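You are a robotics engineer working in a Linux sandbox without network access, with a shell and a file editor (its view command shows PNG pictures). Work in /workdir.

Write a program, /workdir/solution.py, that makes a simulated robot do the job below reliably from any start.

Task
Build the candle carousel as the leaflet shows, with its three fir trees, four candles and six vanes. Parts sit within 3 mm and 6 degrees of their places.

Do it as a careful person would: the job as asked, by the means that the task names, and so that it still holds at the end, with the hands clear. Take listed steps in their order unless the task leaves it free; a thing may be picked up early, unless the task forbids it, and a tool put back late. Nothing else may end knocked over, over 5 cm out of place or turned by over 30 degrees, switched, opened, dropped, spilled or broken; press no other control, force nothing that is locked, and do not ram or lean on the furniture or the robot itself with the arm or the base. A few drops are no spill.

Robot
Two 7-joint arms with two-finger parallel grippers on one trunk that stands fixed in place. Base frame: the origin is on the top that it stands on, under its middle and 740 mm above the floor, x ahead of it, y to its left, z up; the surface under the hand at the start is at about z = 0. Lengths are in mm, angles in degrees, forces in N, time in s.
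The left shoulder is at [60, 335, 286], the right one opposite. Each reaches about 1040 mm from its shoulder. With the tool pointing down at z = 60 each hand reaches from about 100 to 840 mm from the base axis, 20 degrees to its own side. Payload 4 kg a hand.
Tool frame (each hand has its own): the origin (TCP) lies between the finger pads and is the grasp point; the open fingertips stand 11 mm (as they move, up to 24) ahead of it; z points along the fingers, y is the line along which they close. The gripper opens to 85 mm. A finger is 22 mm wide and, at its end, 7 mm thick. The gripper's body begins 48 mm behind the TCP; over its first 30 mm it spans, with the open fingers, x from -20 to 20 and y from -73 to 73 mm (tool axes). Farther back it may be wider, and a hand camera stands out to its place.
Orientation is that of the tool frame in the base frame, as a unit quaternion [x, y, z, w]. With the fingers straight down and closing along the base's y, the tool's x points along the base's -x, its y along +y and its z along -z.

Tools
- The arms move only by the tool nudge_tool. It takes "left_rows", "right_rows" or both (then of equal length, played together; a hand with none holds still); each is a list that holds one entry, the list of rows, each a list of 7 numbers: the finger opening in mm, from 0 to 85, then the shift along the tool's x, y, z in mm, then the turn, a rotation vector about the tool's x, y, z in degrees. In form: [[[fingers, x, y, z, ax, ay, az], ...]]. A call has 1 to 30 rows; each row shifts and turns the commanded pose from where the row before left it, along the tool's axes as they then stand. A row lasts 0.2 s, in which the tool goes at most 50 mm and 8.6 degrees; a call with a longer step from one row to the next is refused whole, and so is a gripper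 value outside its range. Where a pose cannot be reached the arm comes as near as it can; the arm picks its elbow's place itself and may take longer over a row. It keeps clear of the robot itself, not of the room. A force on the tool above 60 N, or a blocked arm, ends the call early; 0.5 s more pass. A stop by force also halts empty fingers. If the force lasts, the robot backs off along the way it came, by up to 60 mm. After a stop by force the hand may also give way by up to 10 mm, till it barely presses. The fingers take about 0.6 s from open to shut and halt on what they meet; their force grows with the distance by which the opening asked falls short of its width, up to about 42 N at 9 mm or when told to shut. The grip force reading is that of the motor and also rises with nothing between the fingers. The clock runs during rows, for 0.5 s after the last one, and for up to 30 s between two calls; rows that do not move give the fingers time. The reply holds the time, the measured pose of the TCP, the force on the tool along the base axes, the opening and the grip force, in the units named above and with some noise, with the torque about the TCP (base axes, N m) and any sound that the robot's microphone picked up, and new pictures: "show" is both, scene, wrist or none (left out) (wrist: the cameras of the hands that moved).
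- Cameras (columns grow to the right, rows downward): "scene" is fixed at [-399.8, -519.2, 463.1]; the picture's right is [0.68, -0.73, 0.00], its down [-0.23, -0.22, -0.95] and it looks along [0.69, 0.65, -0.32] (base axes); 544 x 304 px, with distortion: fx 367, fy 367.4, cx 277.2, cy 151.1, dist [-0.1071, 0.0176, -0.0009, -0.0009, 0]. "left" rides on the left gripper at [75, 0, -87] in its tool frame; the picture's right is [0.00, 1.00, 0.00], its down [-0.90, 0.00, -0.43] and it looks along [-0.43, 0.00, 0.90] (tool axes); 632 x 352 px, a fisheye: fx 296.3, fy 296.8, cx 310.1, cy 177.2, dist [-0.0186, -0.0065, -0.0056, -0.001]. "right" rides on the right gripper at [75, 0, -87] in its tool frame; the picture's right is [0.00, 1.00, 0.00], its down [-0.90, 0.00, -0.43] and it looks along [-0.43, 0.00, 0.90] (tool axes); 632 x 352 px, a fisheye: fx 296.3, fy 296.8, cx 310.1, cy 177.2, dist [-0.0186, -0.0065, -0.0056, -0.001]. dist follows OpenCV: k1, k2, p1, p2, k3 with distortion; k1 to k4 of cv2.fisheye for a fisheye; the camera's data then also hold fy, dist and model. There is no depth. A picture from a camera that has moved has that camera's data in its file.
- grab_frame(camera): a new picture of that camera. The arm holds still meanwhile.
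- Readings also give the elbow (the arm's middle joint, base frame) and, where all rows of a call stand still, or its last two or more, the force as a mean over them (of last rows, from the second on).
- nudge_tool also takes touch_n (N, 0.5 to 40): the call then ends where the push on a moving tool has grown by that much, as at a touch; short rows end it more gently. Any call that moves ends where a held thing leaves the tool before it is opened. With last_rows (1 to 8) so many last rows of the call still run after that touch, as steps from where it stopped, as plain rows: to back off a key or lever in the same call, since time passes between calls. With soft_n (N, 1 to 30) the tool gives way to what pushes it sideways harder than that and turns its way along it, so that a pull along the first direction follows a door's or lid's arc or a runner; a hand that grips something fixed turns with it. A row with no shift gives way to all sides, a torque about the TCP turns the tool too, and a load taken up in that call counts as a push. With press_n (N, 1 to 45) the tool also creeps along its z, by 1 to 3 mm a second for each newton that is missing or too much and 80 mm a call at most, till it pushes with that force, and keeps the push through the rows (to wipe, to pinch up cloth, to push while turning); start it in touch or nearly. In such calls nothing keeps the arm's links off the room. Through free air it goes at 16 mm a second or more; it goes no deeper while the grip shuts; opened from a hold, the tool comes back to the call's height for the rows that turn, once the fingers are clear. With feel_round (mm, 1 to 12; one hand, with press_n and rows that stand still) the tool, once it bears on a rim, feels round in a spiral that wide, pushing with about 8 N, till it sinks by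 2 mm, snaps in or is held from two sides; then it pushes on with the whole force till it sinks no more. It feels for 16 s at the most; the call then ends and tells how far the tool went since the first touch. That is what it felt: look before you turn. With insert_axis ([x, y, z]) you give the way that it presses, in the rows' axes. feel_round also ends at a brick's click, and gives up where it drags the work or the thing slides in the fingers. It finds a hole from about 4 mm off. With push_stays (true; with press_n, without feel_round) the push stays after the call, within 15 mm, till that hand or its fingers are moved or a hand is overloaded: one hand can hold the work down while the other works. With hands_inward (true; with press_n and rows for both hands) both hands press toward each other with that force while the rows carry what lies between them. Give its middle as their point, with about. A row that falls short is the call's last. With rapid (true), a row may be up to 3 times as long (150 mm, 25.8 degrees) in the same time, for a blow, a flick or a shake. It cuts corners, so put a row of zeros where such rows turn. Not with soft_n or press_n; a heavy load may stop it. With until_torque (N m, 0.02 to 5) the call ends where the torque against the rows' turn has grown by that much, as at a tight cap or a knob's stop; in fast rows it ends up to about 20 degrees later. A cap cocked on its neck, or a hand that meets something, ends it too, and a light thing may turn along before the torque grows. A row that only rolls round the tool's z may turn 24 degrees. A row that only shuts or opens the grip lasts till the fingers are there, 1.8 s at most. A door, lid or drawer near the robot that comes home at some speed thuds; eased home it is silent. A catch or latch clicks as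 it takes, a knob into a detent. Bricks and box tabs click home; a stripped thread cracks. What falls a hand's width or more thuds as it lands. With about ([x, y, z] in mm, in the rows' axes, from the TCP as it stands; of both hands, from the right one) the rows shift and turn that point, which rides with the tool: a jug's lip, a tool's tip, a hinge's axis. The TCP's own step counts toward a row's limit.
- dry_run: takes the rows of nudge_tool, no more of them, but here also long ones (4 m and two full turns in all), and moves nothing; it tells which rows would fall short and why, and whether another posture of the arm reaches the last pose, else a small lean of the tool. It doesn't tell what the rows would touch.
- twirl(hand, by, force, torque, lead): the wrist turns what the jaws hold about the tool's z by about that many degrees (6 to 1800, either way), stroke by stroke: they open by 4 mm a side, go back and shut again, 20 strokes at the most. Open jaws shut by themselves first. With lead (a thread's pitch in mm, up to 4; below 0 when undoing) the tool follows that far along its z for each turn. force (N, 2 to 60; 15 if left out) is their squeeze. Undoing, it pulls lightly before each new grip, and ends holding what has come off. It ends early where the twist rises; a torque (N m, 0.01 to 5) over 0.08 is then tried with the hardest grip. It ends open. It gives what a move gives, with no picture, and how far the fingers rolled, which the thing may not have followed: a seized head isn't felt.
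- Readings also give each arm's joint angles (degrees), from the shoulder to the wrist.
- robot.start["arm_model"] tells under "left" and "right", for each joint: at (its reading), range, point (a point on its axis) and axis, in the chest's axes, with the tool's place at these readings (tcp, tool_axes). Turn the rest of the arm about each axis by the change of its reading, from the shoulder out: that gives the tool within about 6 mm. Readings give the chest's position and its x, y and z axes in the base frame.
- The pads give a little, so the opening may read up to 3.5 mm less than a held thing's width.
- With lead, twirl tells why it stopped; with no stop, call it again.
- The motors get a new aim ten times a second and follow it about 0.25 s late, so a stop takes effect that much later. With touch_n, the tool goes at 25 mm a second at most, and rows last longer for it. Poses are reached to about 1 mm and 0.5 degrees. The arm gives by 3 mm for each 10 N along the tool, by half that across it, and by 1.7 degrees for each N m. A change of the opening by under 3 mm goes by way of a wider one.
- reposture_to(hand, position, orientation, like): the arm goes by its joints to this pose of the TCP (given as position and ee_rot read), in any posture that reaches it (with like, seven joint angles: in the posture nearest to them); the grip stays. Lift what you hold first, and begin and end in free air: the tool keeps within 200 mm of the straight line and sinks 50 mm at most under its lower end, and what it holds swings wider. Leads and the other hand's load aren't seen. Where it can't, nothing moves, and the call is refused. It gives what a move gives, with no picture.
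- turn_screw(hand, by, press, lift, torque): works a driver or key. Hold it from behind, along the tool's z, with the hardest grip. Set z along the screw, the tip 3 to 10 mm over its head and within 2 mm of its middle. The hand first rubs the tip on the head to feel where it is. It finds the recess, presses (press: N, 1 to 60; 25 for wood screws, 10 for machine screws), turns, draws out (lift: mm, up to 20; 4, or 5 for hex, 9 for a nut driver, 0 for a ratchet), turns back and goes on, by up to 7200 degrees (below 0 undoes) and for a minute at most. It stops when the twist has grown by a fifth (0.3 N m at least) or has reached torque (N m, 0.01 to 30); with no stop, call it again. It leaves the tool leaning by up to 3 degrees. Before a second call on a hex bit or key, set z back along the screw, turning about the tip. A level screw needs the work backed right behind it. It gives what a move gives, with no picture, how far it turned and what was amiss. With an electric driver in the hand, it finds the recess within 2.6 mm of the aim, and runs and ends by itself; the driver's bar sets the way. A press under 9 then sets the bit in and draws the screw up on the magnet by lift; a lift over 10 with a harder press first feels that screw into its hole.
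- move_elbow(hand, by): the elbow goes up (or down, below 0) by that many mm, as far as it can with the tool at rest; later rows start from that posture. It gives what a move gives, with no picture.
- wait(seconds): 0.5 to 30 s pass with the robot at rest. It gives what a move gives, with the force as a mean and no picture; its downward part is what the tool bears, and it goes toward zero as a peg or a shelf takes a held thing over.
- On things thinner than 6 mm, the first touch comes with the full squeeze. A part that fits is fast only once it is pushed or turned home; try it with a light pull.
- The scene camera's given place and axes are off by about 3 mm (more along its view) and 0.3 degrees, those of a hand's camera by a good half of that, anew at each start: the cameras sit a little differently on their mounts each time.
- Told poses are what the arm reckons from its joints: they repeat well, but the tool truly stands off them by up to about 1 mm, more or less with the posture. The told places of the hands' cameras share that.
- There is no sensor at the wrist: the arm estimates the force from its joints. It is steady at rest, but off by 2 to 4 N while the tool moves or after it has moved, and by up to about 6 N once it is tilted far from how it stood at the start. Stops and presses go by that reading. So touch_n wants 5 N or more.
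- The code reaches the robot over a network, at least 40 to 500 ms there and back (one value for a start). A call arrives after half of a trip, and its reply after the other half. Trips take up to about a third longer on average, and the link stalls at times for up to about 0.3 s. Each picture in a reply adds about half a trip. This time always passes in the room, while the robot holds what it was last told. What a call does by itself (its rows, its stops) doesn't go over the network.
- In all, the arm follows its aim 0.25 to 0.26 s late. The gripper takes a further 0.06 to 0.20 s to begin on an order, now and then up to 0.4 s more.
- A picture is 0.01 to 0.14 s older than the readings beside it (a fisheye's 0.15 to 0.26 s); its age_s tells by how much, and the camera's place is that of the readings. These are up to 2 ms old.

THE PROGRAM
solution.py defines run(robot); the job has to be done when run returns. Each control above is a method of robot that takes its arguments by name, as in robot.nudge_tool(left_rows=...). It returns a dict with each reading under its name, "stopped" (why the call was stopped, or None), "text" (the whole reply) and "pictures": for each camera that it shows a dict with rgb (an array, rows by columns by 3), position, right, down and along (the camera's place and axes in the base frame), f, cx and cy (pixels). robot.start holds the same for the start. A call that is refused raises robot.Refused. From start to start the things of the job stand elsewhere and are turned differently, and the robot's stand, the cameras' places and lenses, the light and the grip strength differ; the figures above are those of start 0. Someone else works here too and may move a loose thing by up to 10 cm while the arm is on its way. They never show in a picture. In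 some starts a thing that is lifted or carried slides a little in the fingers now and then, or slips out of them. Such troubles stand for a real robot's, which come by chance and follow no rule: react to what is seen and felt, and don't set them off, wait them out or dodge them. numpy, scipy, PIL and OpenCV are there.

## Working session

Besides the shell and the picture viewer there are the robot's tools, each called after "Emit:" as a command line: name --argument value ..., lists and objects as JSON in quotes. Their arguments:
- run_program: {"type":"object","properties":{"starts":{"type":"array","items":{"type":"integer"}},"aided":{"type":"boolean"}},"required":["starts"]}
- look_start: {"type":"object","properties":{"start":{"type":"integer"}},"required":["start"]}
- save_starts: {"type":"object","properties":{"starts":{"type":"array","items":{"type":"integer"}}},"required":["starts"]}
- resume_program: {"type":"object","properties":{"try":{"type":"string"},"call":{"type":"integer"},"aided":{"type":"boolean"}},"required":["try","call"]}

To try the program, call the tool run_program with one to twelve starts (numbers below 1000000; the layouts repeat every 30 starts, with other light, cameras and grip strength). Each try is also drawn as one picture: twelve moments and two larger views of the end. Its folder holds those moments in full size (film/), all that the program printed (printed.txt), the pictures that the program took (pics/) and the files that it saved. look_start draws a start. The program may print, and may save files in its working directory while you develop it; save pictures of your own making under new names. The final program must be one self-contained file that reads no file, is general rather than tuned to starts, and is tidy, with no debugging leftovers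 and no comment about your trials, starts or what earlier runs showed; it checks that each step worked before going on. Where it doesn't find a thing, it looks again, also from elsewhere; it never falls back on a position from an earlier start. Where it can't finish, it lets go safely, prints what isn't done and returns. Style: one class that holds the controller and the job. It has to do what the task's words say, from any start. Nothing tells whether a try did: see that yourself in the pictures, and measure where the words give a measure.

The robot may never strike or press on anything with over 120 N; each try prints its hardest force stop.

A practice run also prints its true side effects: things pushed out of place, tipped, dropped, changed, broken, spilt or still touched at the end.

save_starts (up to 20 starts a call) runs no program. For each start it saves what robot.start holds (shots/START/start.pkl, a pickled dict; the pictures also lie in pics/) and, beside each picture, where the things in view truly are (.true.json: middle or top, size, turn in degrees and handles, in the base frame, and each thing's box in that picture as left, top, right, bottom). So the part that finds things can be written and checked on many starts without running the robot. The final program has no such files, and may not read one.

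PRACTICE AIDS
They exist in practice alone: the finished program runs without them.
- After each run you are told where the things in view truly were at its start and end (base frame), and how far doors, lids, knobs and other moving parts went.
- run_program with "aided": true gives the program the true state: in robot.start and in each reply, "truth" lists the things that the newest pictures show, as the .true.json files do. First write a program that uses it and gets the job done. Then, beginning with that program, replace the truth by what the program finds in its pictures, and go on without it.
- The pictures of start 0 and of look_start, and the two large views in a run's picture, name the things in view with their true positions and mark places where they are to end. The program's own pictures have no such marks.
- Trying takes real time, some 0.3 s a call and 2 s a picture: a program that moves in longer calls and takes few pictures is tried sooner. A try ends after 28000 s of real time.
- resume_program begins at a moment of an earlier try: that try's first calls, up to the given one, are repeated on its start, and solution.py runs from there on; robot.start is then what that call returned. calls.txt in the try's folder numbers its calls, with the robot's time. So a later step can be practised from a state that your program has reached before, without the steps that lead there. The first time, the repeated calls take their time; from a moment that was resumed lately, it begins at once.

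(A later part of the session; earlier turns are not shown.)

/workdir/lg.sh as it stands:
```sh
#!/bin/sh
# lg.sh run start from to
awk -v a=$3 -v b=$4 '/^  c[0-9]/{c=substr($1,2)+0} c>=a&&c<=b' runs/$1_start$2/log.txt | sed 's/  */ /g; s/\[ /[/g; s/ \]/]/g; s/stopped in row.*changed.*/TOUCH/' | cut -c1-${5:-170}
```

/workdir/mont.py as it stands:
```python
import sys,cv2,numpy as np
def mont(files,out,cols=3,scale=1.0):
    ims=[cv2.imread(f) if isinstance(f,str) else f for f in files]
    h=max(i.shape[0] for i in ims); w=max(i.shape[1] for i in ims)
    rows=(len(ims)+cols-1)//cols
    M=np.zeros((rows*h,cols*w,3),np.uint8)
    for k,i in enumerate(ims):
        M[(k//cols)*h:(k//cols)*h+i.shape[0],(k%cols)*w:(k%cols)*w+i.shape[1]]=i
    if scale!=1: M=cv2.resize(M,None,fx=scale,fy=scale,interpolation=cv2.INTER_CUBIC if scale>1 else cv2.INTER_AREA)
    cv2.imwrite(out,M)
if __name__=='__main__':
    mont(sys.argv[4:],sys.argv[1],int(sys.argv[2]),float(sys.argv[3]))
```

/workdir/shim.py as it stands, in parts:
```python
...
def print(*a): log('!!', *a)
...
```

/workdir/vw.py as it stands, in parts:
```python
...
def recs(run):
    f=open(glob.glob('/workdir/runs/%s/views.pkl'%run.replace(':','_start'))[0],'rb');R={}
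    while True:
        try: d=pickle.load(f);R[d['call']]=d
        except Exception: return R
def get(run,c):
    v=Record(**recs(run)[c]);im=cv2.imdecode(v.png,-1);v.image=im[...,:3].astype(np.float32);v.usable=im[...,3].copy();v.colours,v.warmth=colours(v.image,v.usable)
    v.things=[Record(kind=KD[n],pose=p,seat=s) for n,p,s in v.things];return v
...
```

```bash
cd /workdir; sed -n 436,450p runs/010_start36/calls.txt | cut -c1-260; grep -h "refused" runs/00[89]*/log.txt runs/010*/log.txt | cut -c1-330 | sort | uniq | head -8; ./lg.sh 010 36 436 452 200
```

```text
436 947.6 s nudge_tool
437 951.3 s nudge_tool
438 952.8 s nudge_tool
439 954.3 s nudge_tool
440 955.1 s nudge_tool
441 968.4 s reposture_to
442 969.3 s nudge_tool
443 972.7 s reposture_to
444 973.6 s nudge_tool
445 978.5 s reposture_to
446 980.1 s reposture_to
447 981.5 s reposture_to
448 986.2 s reposture_to
449 987.5 s nudge_tool
450 988.4 s nudge_tool
    raise Setback(f"a move of the {hand} hand was refused: {refusal}") from None
!! a move of the left hand was refused: it found no way there; nothing moved
!! refused it found no way there; nothing moved [  36.9   22.6   32.6  131.   -16.5   22.5 -144.2] [  7.1  37.    0.  110.  -66.5  50.5 -44.4] [  0.6 -15.2   0.5  70.3   0.2  61.7   0.1]
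!! refused it found no way there; nothing moved [  38.5   33.6   -4.   102.6  -72.8   30.3 -106.1] [ 24.1  56.3   0.   79.6 -60.1  72.5 138.4] [-26.2  28.    3.3 113.2 -42.5  71.2 -34.6]
!! refused it found no way there; nothing moved [  6.2  46.3  -1.2  69.7 -41.1  87.5 -88.3] [  4.3  51.2   0.   82.9 -47.6  84.8 145.6] [  16.2   28.4    0.2  139.9 -131.6   37.2  -12.1]
!! refused it found no way there; nothing moved [  79.5    8.1   -0.9  128.6    0.2   52.8 -123.2] [ 44.7  29.9   0.  107.3 -77.2  31.1 110.7] [  0.9 -15.1   0.8  70.1   0.2  61.9   0.1]
!! refused it found no way there; nothing moved [  8.4  39.1  -3.5 106.1 -50.5  40.2 -21.2] [ -6.5   9.7   0.   70.5   0.1  99.9 161.8] [ 20.3  28.    0.8 107.5 -48.6  43.9  42.4]
!! refused it found no way there; nothing moved [ -0.1 -15.1   0.2  70.2  -0.2  61.8   0.1] [ 21.3  28.4 -30.   80.5  14.   75.2 163.6] [  0.6 -15.    0.5  70.    0.1  62.    0.3]
 c436 943s l rep [409.1 612.7 167.8] err [-0.2 -0.1 0.] F [-2.2 1. -2.9] gap 22.0 dq 1
 c437 944s l rep [401.9 621.7 98.7] err [-0.2 0.3 -0.4] F [-0.3 0.9 -0.8] gap 22.0 dq 1
 c438 946s l gl [401.9 621.7 98.7] err [-0.1 0.1 -0.3] F [-0.1 1.2 -1.5] gap 26.0 
 c439 look l
 locate vane merit 0.91 [413.9 601.2 4.5] [71.1 -5.1 -82.] d [0.7 3.4 0.6] [0. -0.1 0.]
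 c440 948s l gl [402.5 625.1 99.] err [-0.6 0. -0.4] F [-0.4 0.1 -1.9] gap 26.0 
 c441 951s l gl {'touch_n': 9} [402.5 625.1 29.] err [-0.4 0.5 -0.] F [-0.7 -0.7 0.8] gap 26.0 
 c442 953s l gl [402.5 625.1 29.] err [-0.5 0.4 -0.1] F [-1. -0.4 0.8] gap 12.7 
 c443 954s l gl [402.5 625.1 99.] err [-0.4 0.4 0.6] F [0.4 1.2 -3.7] gap 12.7 
 c444 look l
 grip vane merit 0.85 at [20.9 -21.7 20.6] d [-0.1 -0.2 0.6] [-0.1 -0.5 -0.2]
MEET left ['[496.8 1.4 151.5] [54.7 44.7 179.8]', '[456.6 -55.9 193.1] [-79.8 34.9 -150.]'] cpu 3.6
 c445 968s l rep [496.8 1.4 341.5] err [65.1 243.1 -126.8] F [3.2 3.1 -4.6] gap 12.7 stopped (left as blocked (forearm on something dq 55
!! Setback: the left hand did not get to its goal: stopped (left hand): the arm was blocked (forearm on something outside); the commanded pose is now the measured one
 c446 look l
 grip vane merit 0.77 at [21.1 -21.7 20.5] d [0.2 -0. -0.1] [-0. 0.2 -0.]
MEET left ['[496.7 1.2 151.6] [54.7 44.8 179.8]', '[456.5 -56. 193.1] [-79.7 35. -149.9]'] cpu 1.7
 c447 973s l rep [525. 41.7 311.3] err [34.1 198. -94.] F [0.6 0.7 -1.6] gap 12.7 stopped (left as blocked (forearm on something dq 48
!! Setback: the left hand did not get to its goal: stopped (left hand): the arm was blocked (forearm on something outside); the commanded pose is now the measured one
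 c448 look l
 grip vane merit 0.67 at [21.1 -21.8 20.5] d [0. -0.2 -0.] [-0.1 0. -0.1]
MEET left ['[496.7 1.1 151.6] [54.5 44.8 179.6]', '[456.5 -56. 193.1] [-79.6 34.9 -149.9]'] cpu 1.7
 c449 978s l rep [525. 41.6 251.2] err [0.1 -0.2 0.6] F [-1.3 1.2 -2.3] gap 12.7 dq 0
 c450 980s l rep [496.7 1.1 151.6] err [-0.5 -0.2 0.2] F [0.2 1.2 -2.6] gap 12.7 dq 2
 c451 982s r rep [451.6 -159.8 224.1] err [0.3 -0.9 0.3] F [-1.7 -4.9 0.1] gap 19.9 dq 1
 c452 986s r rep [432.2 -90.6 235.6] err [-0. -0.4 0.2] F [-1.9 -5.9 1.1] gap 19.9 dq 1
```

```bash
cd /workdir; cat vw.py; ./lg.sh 012 41 284 292 170;  ./lg.sh 012 41 372 379 170; ./lg.sh 012 41 564 571 170; ./lg.sh 012 41 595 599 170;  ./lg.sh 012 41 622 640 150
```

```text
import pickle,glob,sys
for _f in sorted(glob.glob('/workdir/src/[a-z]_*.py')): exec(open(_f).read())
from mont import mont
np.set_printoptions(suppress=True,linewidth=200,precision=2)
KD={k.name:k for k in KINDS+[LEAFLET]}
PAL=np.array([(170,170,170),(0,200,0),(0,0,255),(0,255,255),(90,160,230),(40,50,100),(255,120,0)],np.uint8)
def P(T): return '%s %s' % (T[:3, 3].round(1), Rotation.from_matrix(T[:3, :3]).as_euler('ZYX', degrees=True).round(1))
@lru_cache(None)
def recs(run):
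    f=open(glob.glob('/workdir/runs/%s/views.pkl'%run.replace(':','_start'))[0],'rb');R={}
    while True:
        try: d=pickle.load(f);R[d['call']]=d
        except Exception: return R
def get(run,c):
    v=Record(**recs(run)[c]);im=cv2.imdecode(v.png,-1);v.image=im[...,:3].astype(np.float32);v.usable=im[...,3].copy();v.colours,v.warmth=colours(v.image,v.usable)
    v.things=[Record(kind=KD[n],pose=p,seat=s) for n,p,s in v.things];return v
def pic(v,items=None,lab=False,z=1,box=None,g=.6):
    im=(PAL[v.colours]*np.where(v.usable>0,1,.4)[...,None]).astype(np.uint8) if lab else (255*(v.image[...,::-1]/255)**g).astype(np.uint8)
    if items is None: items=solids_of(v.things)
    x0,y0,x1,y1=box or (0,0,im.shape[1],im.shape[0]);im=cv2.resize(im[y0:y1,x0:x1],None,fx=z,fy=z,interpolation=cv2.INTER_CUBIC)
    for m,T in items:
        c,o=visible_edges(v,m,T,[i for i in items if i[1] is not T])
        for q in project(v,carry(T,m.edges[c[o],:3])): cv2.circle(im,tuple(int(round(a*8)) for a in((q-(x0,y0)+.5)*z-.5)),6 if z>1.5 else 2,(0,255,0),-1,cv2.LINE_AA,3)
    cv2.putText(im,str(v.call),(3,14),0,.5,(255,255,255));return im
if __name__=='__main__':
    ims=[];mode='';
    for a in sys.argv[1:]:
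        if ':' in a: run=a
        elif a[0]=='-': mode=a
        else: ims.append(pic(get(run,int(a)),[] if 'r' in mode or 'l' in mode else None,'l' in mode,*((2,(158,110,474,286)) if 'z' in mode else ())))
    mont(ims,'/workdir/v/a.png',min(3,len(ims)))
def world(v):
    c=Carousel.__new__(Carousel);c.set_walls(*v.walls);c.things=v.things;c.held=dict.fromkeys(SIDES);return c
 c284 654s r gl [170.5 121.5 98.7] err [-0.6 0.3 -0.8] F [0.7 -0.1 0.9] gap 23.6 
 c285 656s r gl [170.5 121.5 98.7] err [0. 0.3 -0.] F [1.2 0.4 1.4] gap 25.7 
 c286 look r
 locate vane merit 0.94 [193.2 137. 3.7] [173.1 -5.1 -82.] d [1.8 -0.5 1.2] [-0. 0.1 -0.]
 c287 658s r gl [172.2 121. 98.7] err [0.2 0.6 -0.] F [-0.9 0.9 -0.4] gap 26.0 
 c288 662s r gl {'touch_n': 9} [172.2 121. 28.7] err [-0.2 -0.5 0.2] F [2. 0.1 -0.3] gap 26.0 
 c289 664s r gl [172.2 121. 28.7] err [-0.3 -0.8 -0.3] F [1.8 0.5 -0.3] gap 12.7 
 c290 665s r gl [172.2 121. 98.7] err [-0.4 -0.9 0.5] F [0.2 0.9 -1.6] gap 0.0 
!! Setback: the vane left the right hand
SEEK vane [192.7 136.2 74.1] [173.3 -5.1 -81.9]
 c291 666s r gl [172.2 121. 148.7] err [-0.3 0.2 -48.1] F [-0.9 -0.5 -0.7] gap 0.0 stopped in row the held thing left the tool; t 
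!! Setback: the right hand did not get to its goal: stopped in row 1 (right hand): the held thing left the tool; the commanded pose is now the measured one
SEEK vane [192.7 136.2 74.1] [173.3 -5.1 -81.9]
 c292 667s r gl [171.9 121.2 150.6] err [0.4 -0.3 -1.1] F [0.5 2.4 -1.5] gap 0.0 
 c372 847s l gl [147.5 336.5 102.1] err [0.3 -3. 1.4] F [1. -1. 0.8] gap 22.0 
 drift 83 [34.4 27.4 33.4 141.7 -8.4 48. -75.7] [9.1 25.4 0. 141. 5.1 46.9 -97.1]
 c373 848s l gl [147.8 333.5 103.5] err [-0.1 0. -0.1] F [0.7 -0.9 0.7] gap 22.9 
 c374 look l
 locate vane merit 0.82 [157.7 314.2 4.6] [82.4 -5.1 -82.] d [2.9 -1.9 0.3] [0. -0.4 0.1]
 c375 851s l gl [150.2 334.5 102.4] err [0.5 0.2 -0.7] F [0.9 -0.3 -0.4] gap 22.9 
 c376 854s l gl {'touch_n': 9} [150.2 334.5 32.4] err [-0.1 0.4 -0.2] F [1.9 -1.5 0.4] gap 22.9 
 c377 856s l gl [150.2 334.5 32.4] err [0.9 0.3 1.6] F [4.9 -1. 7.2] gap 0.0 
 c378 858s l gl [151.1 334.8 34.] err [0.7 -0.2 0.8] F [2.2 -1.4 0.] gap 22.9 
!! Setback: the left hand did not get hold of the vane
 c379 860s l gl [151.1 334.8 104.] err [-1.4 0.7 -1.6] F [3.2 -0.4 0.9] gap 22.9 
SEEK vane [157.7 314.2 4.6] [82.4 -5.1 -82.]
 c564 1332s l gl [146.9 332.1 101.6] err [-0.1 0. -0.1] F [1.8 -0.6 -1.2] gap 22.9 
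 c565 1335s l gl [159.3 311.8 97.9] err [-0.6 -1.2 0.4] F [1.7 -1.1 -1.2] gap 22.9 
 drift 67 [-1.4 37.9 -20. 130.9 10.5 58.1 -21.5] [13.4 36. 0. 131.3 1.2 56.9 -7.]
 c566 look l
 locate vane merit 0.55 [150.9 314.7 4.5] [80.7 -5.1 -82.] d [0.4 -0.3 -0.9] [0. -0.3 0.]
 c567 1337s l gl [159.7 311.5 97.] err [-0. -0.8 0.4] F [1.5 -1. -1.6] gap 22.9 
 c568 1341s l gl {'touch_n': 9} [159.7 311.5 27.] err [0.1 -0.3 1.] F [2. -1.2 -0.3] gap 22.9 !!arm 1
 c569 1343s l gl [159.7 311.5 27.] err [0.1 -0.2 1.] F [1.3 -1.1 -0.5] gap 8.1 !!arm 2
 c570 1344s l gl [159.7 311.5 97.] err [-0.4 -0.3 1.4] F [1.3 -1.6 -1.9] gap 0.0 
!! Setback: the vane left the left hand
SEEK vane [150.6 314.4 75.8] [80.9 -5.1 -82.2]
 c571 1346s l gl [260.6 274.4 310.] err [-101.5 36.9 -212.7] F [0.6 -1.5 -1.1] gap 0.0 stopped in rowthe held thing left the tool; th 
 drift 289 [-0.8 38.3 -18.9 130.6 10.1 58.2 -20.9] [42.9 -2.5 0. 114.1 18.1 86.2 -137.]
!! Setback: the left hand did not get to its goal: stopped in row 1 (left hand): the held thing left the tool; the commanded pose is now the measured one
SEEK vane [150.6 314.4 75.8] [80.9 -5.1 -82.2]
 c595 look l
 locate vane merit 0.66 [136. 304.4 6.3] [31.3 -5.1 -82.] d [2. -1.1 -0.1] [-0.2 1.8 -0.3]
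 c596 1439s l gl [152.5 326.2 104.3] err [-0.4 -0.8 -0.5] F [1.4 -0.5 -1.1] gap 22.9 
 c597 1443s l gl {'touch_n': 9} [152.5 326.2 34.3] err [0.2 0.1 -0.9] F [2.4 -2. -0.7] gap 22.9 
 c598 1444s l gl [152.5 326.2 34.3] err [-0. 0.2 -0.7] F [2.4 -1.9 -1.] gap 0.0 
 c599 1446s l gl [152.5 326.2 34.3] err [0.1 0.2 -0.7] F [2.4 -1.7 -1.2] gap 22.9 
!! Setback: the left hand did not get hold of the vane
 c622 1520s l gl {'touch_n': 9} [144.4 338.2 34.] err [3.9 -1.6 60.8] F [0.7 -0.8 -0.7] gap 23.2 
!! Setback: the left hand did not get to its goal: 
 c623 1521s l gl [148.3 336.6 164.8] err [0.2 -0.3 -67.8] F [0.7 -1.4 -0.5] gap 23.2 
!! Setback: the left hand did not get to its goal: 
PICK vane [127.6 316.6 6.1] left grip 56 [144.4 338.2 34.] [-128.7 -24.8 143.3] cost 2.8 cpu 0.4
 c624 1523s l gl [194.7 326.8 148.7] err [-0.4 0.4 -0.2] F [0.1 -0.9 -1.] gap 23.2 
 c625 1529s l gl [144.4 338.2 104.] err [5. 0.3 4.9] F [2.2 -1.8 -0.6] gap 23.2 
 drift 74 [-12.4 35.6 -23.3 133.2 13.6 58.7 91.6] [5.1 33.4 0. 135. 3.6 54.9 128.7]
 c626 look l
 locate vane merit 0.75 [126.5 314.9 5.6] [31.2 -5.1 -82.] d [-1.2 -1.8 -0.5] [0. -0.5 0.1]
 c627 1531s l gl [143.1 336.6 103.6] err [6.3 1.9 5.2] F [2.5 -2. -0.5] gap 23.2 
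!! Setback: the left hand did not get to its goal: 
PICK vane [126.5 314.9 5.6] left grip 56 [143.1 336.6 33.6] [-128.2 -24.8 143.3] cost 3.1 cpu 0.4
 c628 1532s l gl [143.1 336.6 103.6] err [6.3 1.9 5.2] F [2.3 -1.7 -0.4] gap 23.2 
 drift 74 [-12.4 35.6 -23.3 133.2 13.6 58.7 91.6] [5.1 33.4 0. 135.2 3.2 54.6 128.6]
!! Setback: the left hand did not get to its goal: 
PICK vane [126.5 314.9 5.6] left grip 63 [143.1 336.6 33.6] [51.8 24.8 -143.3] cost 3.2 cpu 0.4
 c629 1535s l gl [143.1 336.6 103.6] err [5. 3. 1.9] F [1.7 -2.1 -2.9] gap 23.2 
 drift 29 [-1.7 34.7 -8.7 133.4 7.7 57. 54.4] [5.1 33.4 0. 135.2 3.2 54.6 -51.4]
 c630 look l
 locate vane merit 0.80 [126.1 315.9 4.7] [30.7 -5.1 -82.] d [-0.4 1.1 -0.9] [-0. 0.4 -0.1]
 c631 1538s l gl [142.9 337.5 102.6] err [5.2 2.2 2.9] F [1.5 -2.1 -2.8] gap 23.2 
 c632 1539s l gl {'touch_n': 9} [142.9 337.5 32.6] err [5.2 2.2 72.8] F [1.5 -1.9 -2.9] gap 23.2 
!! Setback: the left hand did not get to its goal: 
 c633 1540s l gl [148.1 339.7 175.4] err [0.4 0. -67.8] F [1.4 -1.9 -2.6] gap 23.2 
!! Setback: the left hand did not get to its goal: 
PICK vane [126.1 315.9 4.7] left grip 56 [142.9 337.5 32.6] [-128.6 -24.8 143.3] cost 3.4 cpu 0.5
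 c634 1542s l gl [142.9 337.5 102.6] err [4.1 1.4 2.7] F [1.8 -3. -1.8] gap 23.2 
 drift 51 [-6.9 34.9 -15.6 133.8 10.5 56.9 71.3] [5.2 33.6 0. 135.3 3.4 54.4 128.6]
 c635 look l
 locate vane merit 0.82 [125.9 315.9 4.1] [30.8 -5.1 -82.] d [-0.2 0. -0.6] [0. -0.1 0.]
 c636 1544s l gl [142.6 337.6 102.] err [4.4 1.2 3.2] F [1.8 -3.1 -1.9] gap 23.2 
 c637 1545s l gl {'touch_n': 9} [142.6 337.6 32.] err [4.4 1.2 73.2] F [1.7 -2.8 -2.] gap 23.2 
!! Setback: the left hand did not get to its goal: 
 c638 1546s l gl [147. 338.8 175.2] err [0.4 0.3 -64.4] F [2.8 -2.1 -1.7] gap 23.2 
!! Setback: the left hand did not get to its goal: 
 c639 1548s l gl [195.1 331.2 211.4] err [0.2 -0.1 -0.2] F [0.9 -1.6 -0.8] gap 23.2 
 c640 1553s l gl [484.4 330. 732.3] err [1.3 0.2 -1.1] F [1.3 -1.8 0.9] gap 23.2 
!! Not done: 1 x vane not in place.
END 1553 s sim, 1723 s real, 640 calls
```

```bash
cd /workdir; python3 vw.py 012:41 374 566 595 -z 374 566 595; python3 - <<'E'
from vw import *
for c in (286,374,566,595,626):
    v=recs('012:41')[c]
    for t in v['truth']:
        if 'vane' in t.get('name','') and t['centre'][0]<230: print(c,t)
E
```

```text
(no output)
```

View /workdir/v/a.png

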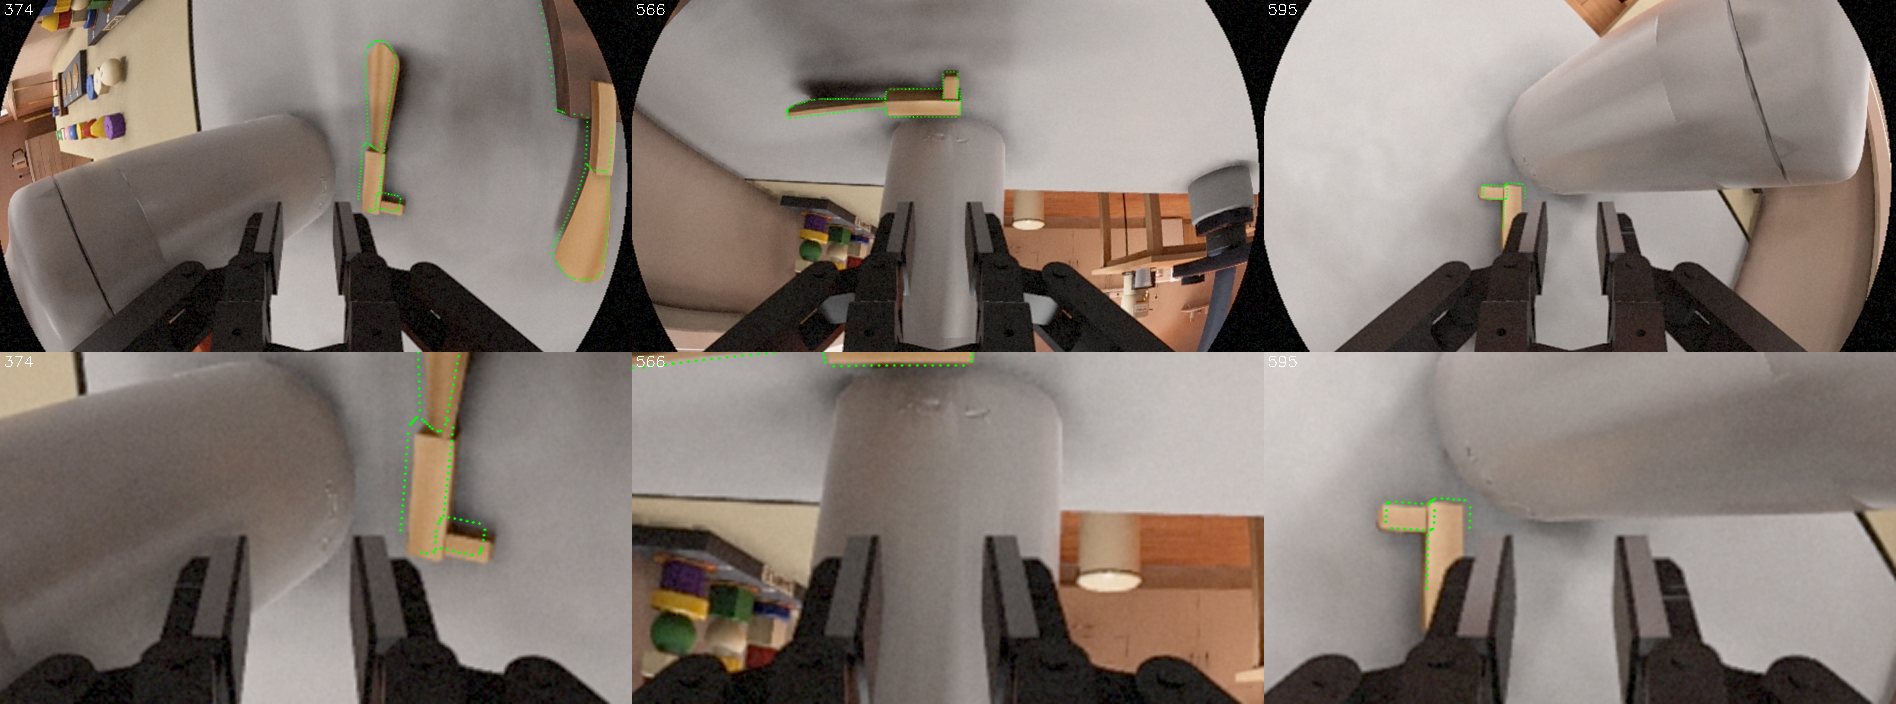

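```bash
cd /workdir; ./lg.sh 012 34 498 512 150; python3 vw.py 012:34 505 508 511 -z 505 508 511; python3 - <<'E'
from vw import *
R=recs('012:34')
for c in R:
    if 440<c<600: print(c,[(t['centre'],t.get('turned',t.get('turn'))) for t in R[c]['truth'] if 'hub' in str(t)][:1],end='; ')
print(R[505]['truth'][0])
R=recs('012:43')
for c in list(R)[-4:]:
    print(c,[t for t in R[c]['truth'] if 'vane' in str(t) and 'rack' not in str(t)])
E
```

```text
 c498 1033s l gl {'touch_n': 9} [340.1 395.2 57.3] err [1. -0.5 -0.1] F [1.1 0.5 0.4] gap 26.0 
 c499 1035s l gl [340.1 395.2 57.3] err [1.1 -0.5 -0.4] F [0.1 0.3 0.] gap 12.1 
 c500 1036s l gl [340.1 395.2 127.3] err [0.1 -0.4 -0.1] F [2. 1.4 -0.1] gap 12.1 
 c501 look l
 grip vane merit 0.92 at [-11.8 -0.1 41.6] d [0.2 -0.1 -0.4] [0.1 0.1 0.2]
PUT vane left [399.6 79.3 226.5] [59.2 0.1 179.9] cost 3.6
 c502 1042s r gl [484.4 -330. 732.3] err [3.6 -0.1 -1.6] F [-1.4 1.1 -1.7] gap 22.0 
 c503 1046s l gl [375.1 38. 317.] err [0.5 -1.2 -0.6] F [1. 2.1 0.1] gap 12.1 
 c504 1047s l gl [375.1 38. 267.] err [0.6 -0.8 -0.8] F [0.8 0.7 -0.6] gap 12.1 
 c505 look l
 grip vane merit 0.91 at [-11.7 -0.2 41.8] d [0.1 -0.1 0.2] [-0.1 0.7 0.1]
 locate hub merit 0.36 [378.2 45.4 175.9] [-147.5 0. -0.] d [-0.9 0.2 -1.] [-0. -0. -26.6]
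 c506 look l
 grip vane merit 0.91 at [-11.6 -0.1 41.8] d [0.1 0.1 -0.] [-0. 0.1 -0.]
PUT vane left [412.1 66.9 225.5] [32.7 0.8 180.] cost 3.5
 c507 1050s l gl [371.7 41. 266.] err [0.4 -0.5 -0.3] F [0.4 -0.2 -1.4] gap 12.1 
 c508 look l
 grip vane merit 0.94 at [-11.6 0. 41.7] d [-0. 0.2 -0.] [0.1 -0.1 -0.1]
 locate hub merit 0.26 [378.3 46. 176.1] [-129.3 0. -0.] d [0.1 0.6 0.2] [0. 0. 18.2]
 c509 look l
 grip vane merit 0.94 at [-11.6 0. 41.7] d [0. -0. 0.] [0. 0. -0.]
PUT vane left [403.7 77.2 225.6] [50.7 0.8 179.9] cost 3.5
 c510 1054s l gl [373.4 39.9 266.1] err [1.4 -0.6 -0.8] F [1.5 1.4 -1.4] gap 12.1 
 c511 look l
 grip vane merit 0.94 at [-11.6 0.1 41.7] d [0. 0.1 -0.] [-0.1 -0.1 -0.]
 locate hub merit 0.29 [378.5 45.6 175.8] [-104.2 0. 0.] d [0.2 -0.4 -0.2] [0. -0. 25.1]
 c512 look l
 grip vane merit 0.97 at [-11.6 0.1 41.7] d [0.1 0.1 -0.] [-0.2 0. 0.]
PUT vane left [388.4 84.5 225.4] [75.8 0.7 -179.8] cost 3.6
445 [([378.0, 45.0, 197.0], None)]; 448 [([378.0, 45.0, 197.0], None)]; 460 [([379.0, 45.0, 197.0], None)]; 464 [([379.0, 45.0, 197.0], None)]; 469 [([379.0, 45.0, 197.0], None)]; 475 [([379.0, 45.0, 197.0], None)]; 476 [([379.0, 45.0, 197.0], None)]; 482 [([379.0, 45.0, 197.0], None)]; 486 [([379.0, 45.0, 197.0], None)]; 492 [([379.0, 45.0, 197.0], None)]; 496 [([379.0, 45.0, 197.0], None)]; 501 [([379.0, 45.0, 197.0], None)]; 505 [([379.0, 45.0, 197.0], None)]; 506 [([379.0, 45.0, 197.0], None)]; 508 [([379.0, 45.0, 197.0], None)]; 509 [([379.0, 45.0, 197.0], None)]; 511 [([379.0, 45.0, 197.0], None)]; 512 [([379.0, 45.0, 197.0], None)]; 514 [([379.0, 45.0, 197.0], None)]; 515 [([379.0, 45.0, 197.0], None)]; 517 [([379.0, 45.0, 197.0], None)]; 518 [([379.0, 45.0, 197.0], None)]; 520 [([379.0, 45.0, 197.0], None)]; 521 [([379.0, 45.0, 197.0], None)];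 523 [([379.0, 45.0, 197.0], None)]; 524 [([379.0, 45.0, 197.0], None)]; 535 [([379.0, 45.0, 197.0], None)]; 537 [([379.0, 45.0, 197.0], None)]; 539 [([379.0, 45.0, 197.0], None)]; 541 [([379.0, 45.0, 197.0], None)]; 544 [([379.0, 45.0, 197.0], None)]; 549 [([379.0, 45.0, 197.0], None)]; 553 [([379.0, 45.0, 197.0], None)]; 554 [([379.0, 45.0, 197.0], None)]; 560 [([379.0, 45.0, 197.0], None)]; 567 [([379.0, 45.0, 197.0], None)]; 576 [([379.0, 45.0, 197.0], None)]; 577 [([379.0, 45.0, 197.0], None)]; 583 [([379.0, 45.0, 197.0], None)]; 588 [([379.0, 45.0, 197.0], None)]; 589 [([379.0, 45.0, 197.0], None)]; 591 [([379.0, 45.0, 197.0], None)]; {'name': 'carousel base', 'centre': [379.0, 45.0, 112.0], 'size': [230.0, 230.0, 224.0], 'yaw': -90.0, 'tilt': 0, 'foot_top_z': [0.0, 224.0]}
596 [{'name': 'fan vane', 'centre': [430.0, 6.0, 198.0], 'size': [110.0, 34.0, 35.0], 'yaw': -29.0, 'tilt': 2, 'foot_top_z': [179.0, 218.0]}]
598 [{'name': 'fan vane', 'centre': [430.0, 6.0, 198.0], 'size': [110.0, 34.0, 35.0], 'yaw': -29.0, 'tilt': 2, 'foot_top_z': [179.0, 218.0]}]
600 [{'name': 'fan vane', 'centre': [430.0, 6.0, 198.0], 'size': [110.0, 34.0, 35.0], 'yaw': -29.0, 'tilt': 2, 'foot_top_z': [179.0, 218.0]}]
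604 [{'name': 'fan vane', 'centre': [430.0, 6.0, 198.0], 'size': [110.0, 34.0, 35.0], 'yaw': -29.0, 'tilt': 2, 'foot_top_z': [179.0, 218.0]}]
```

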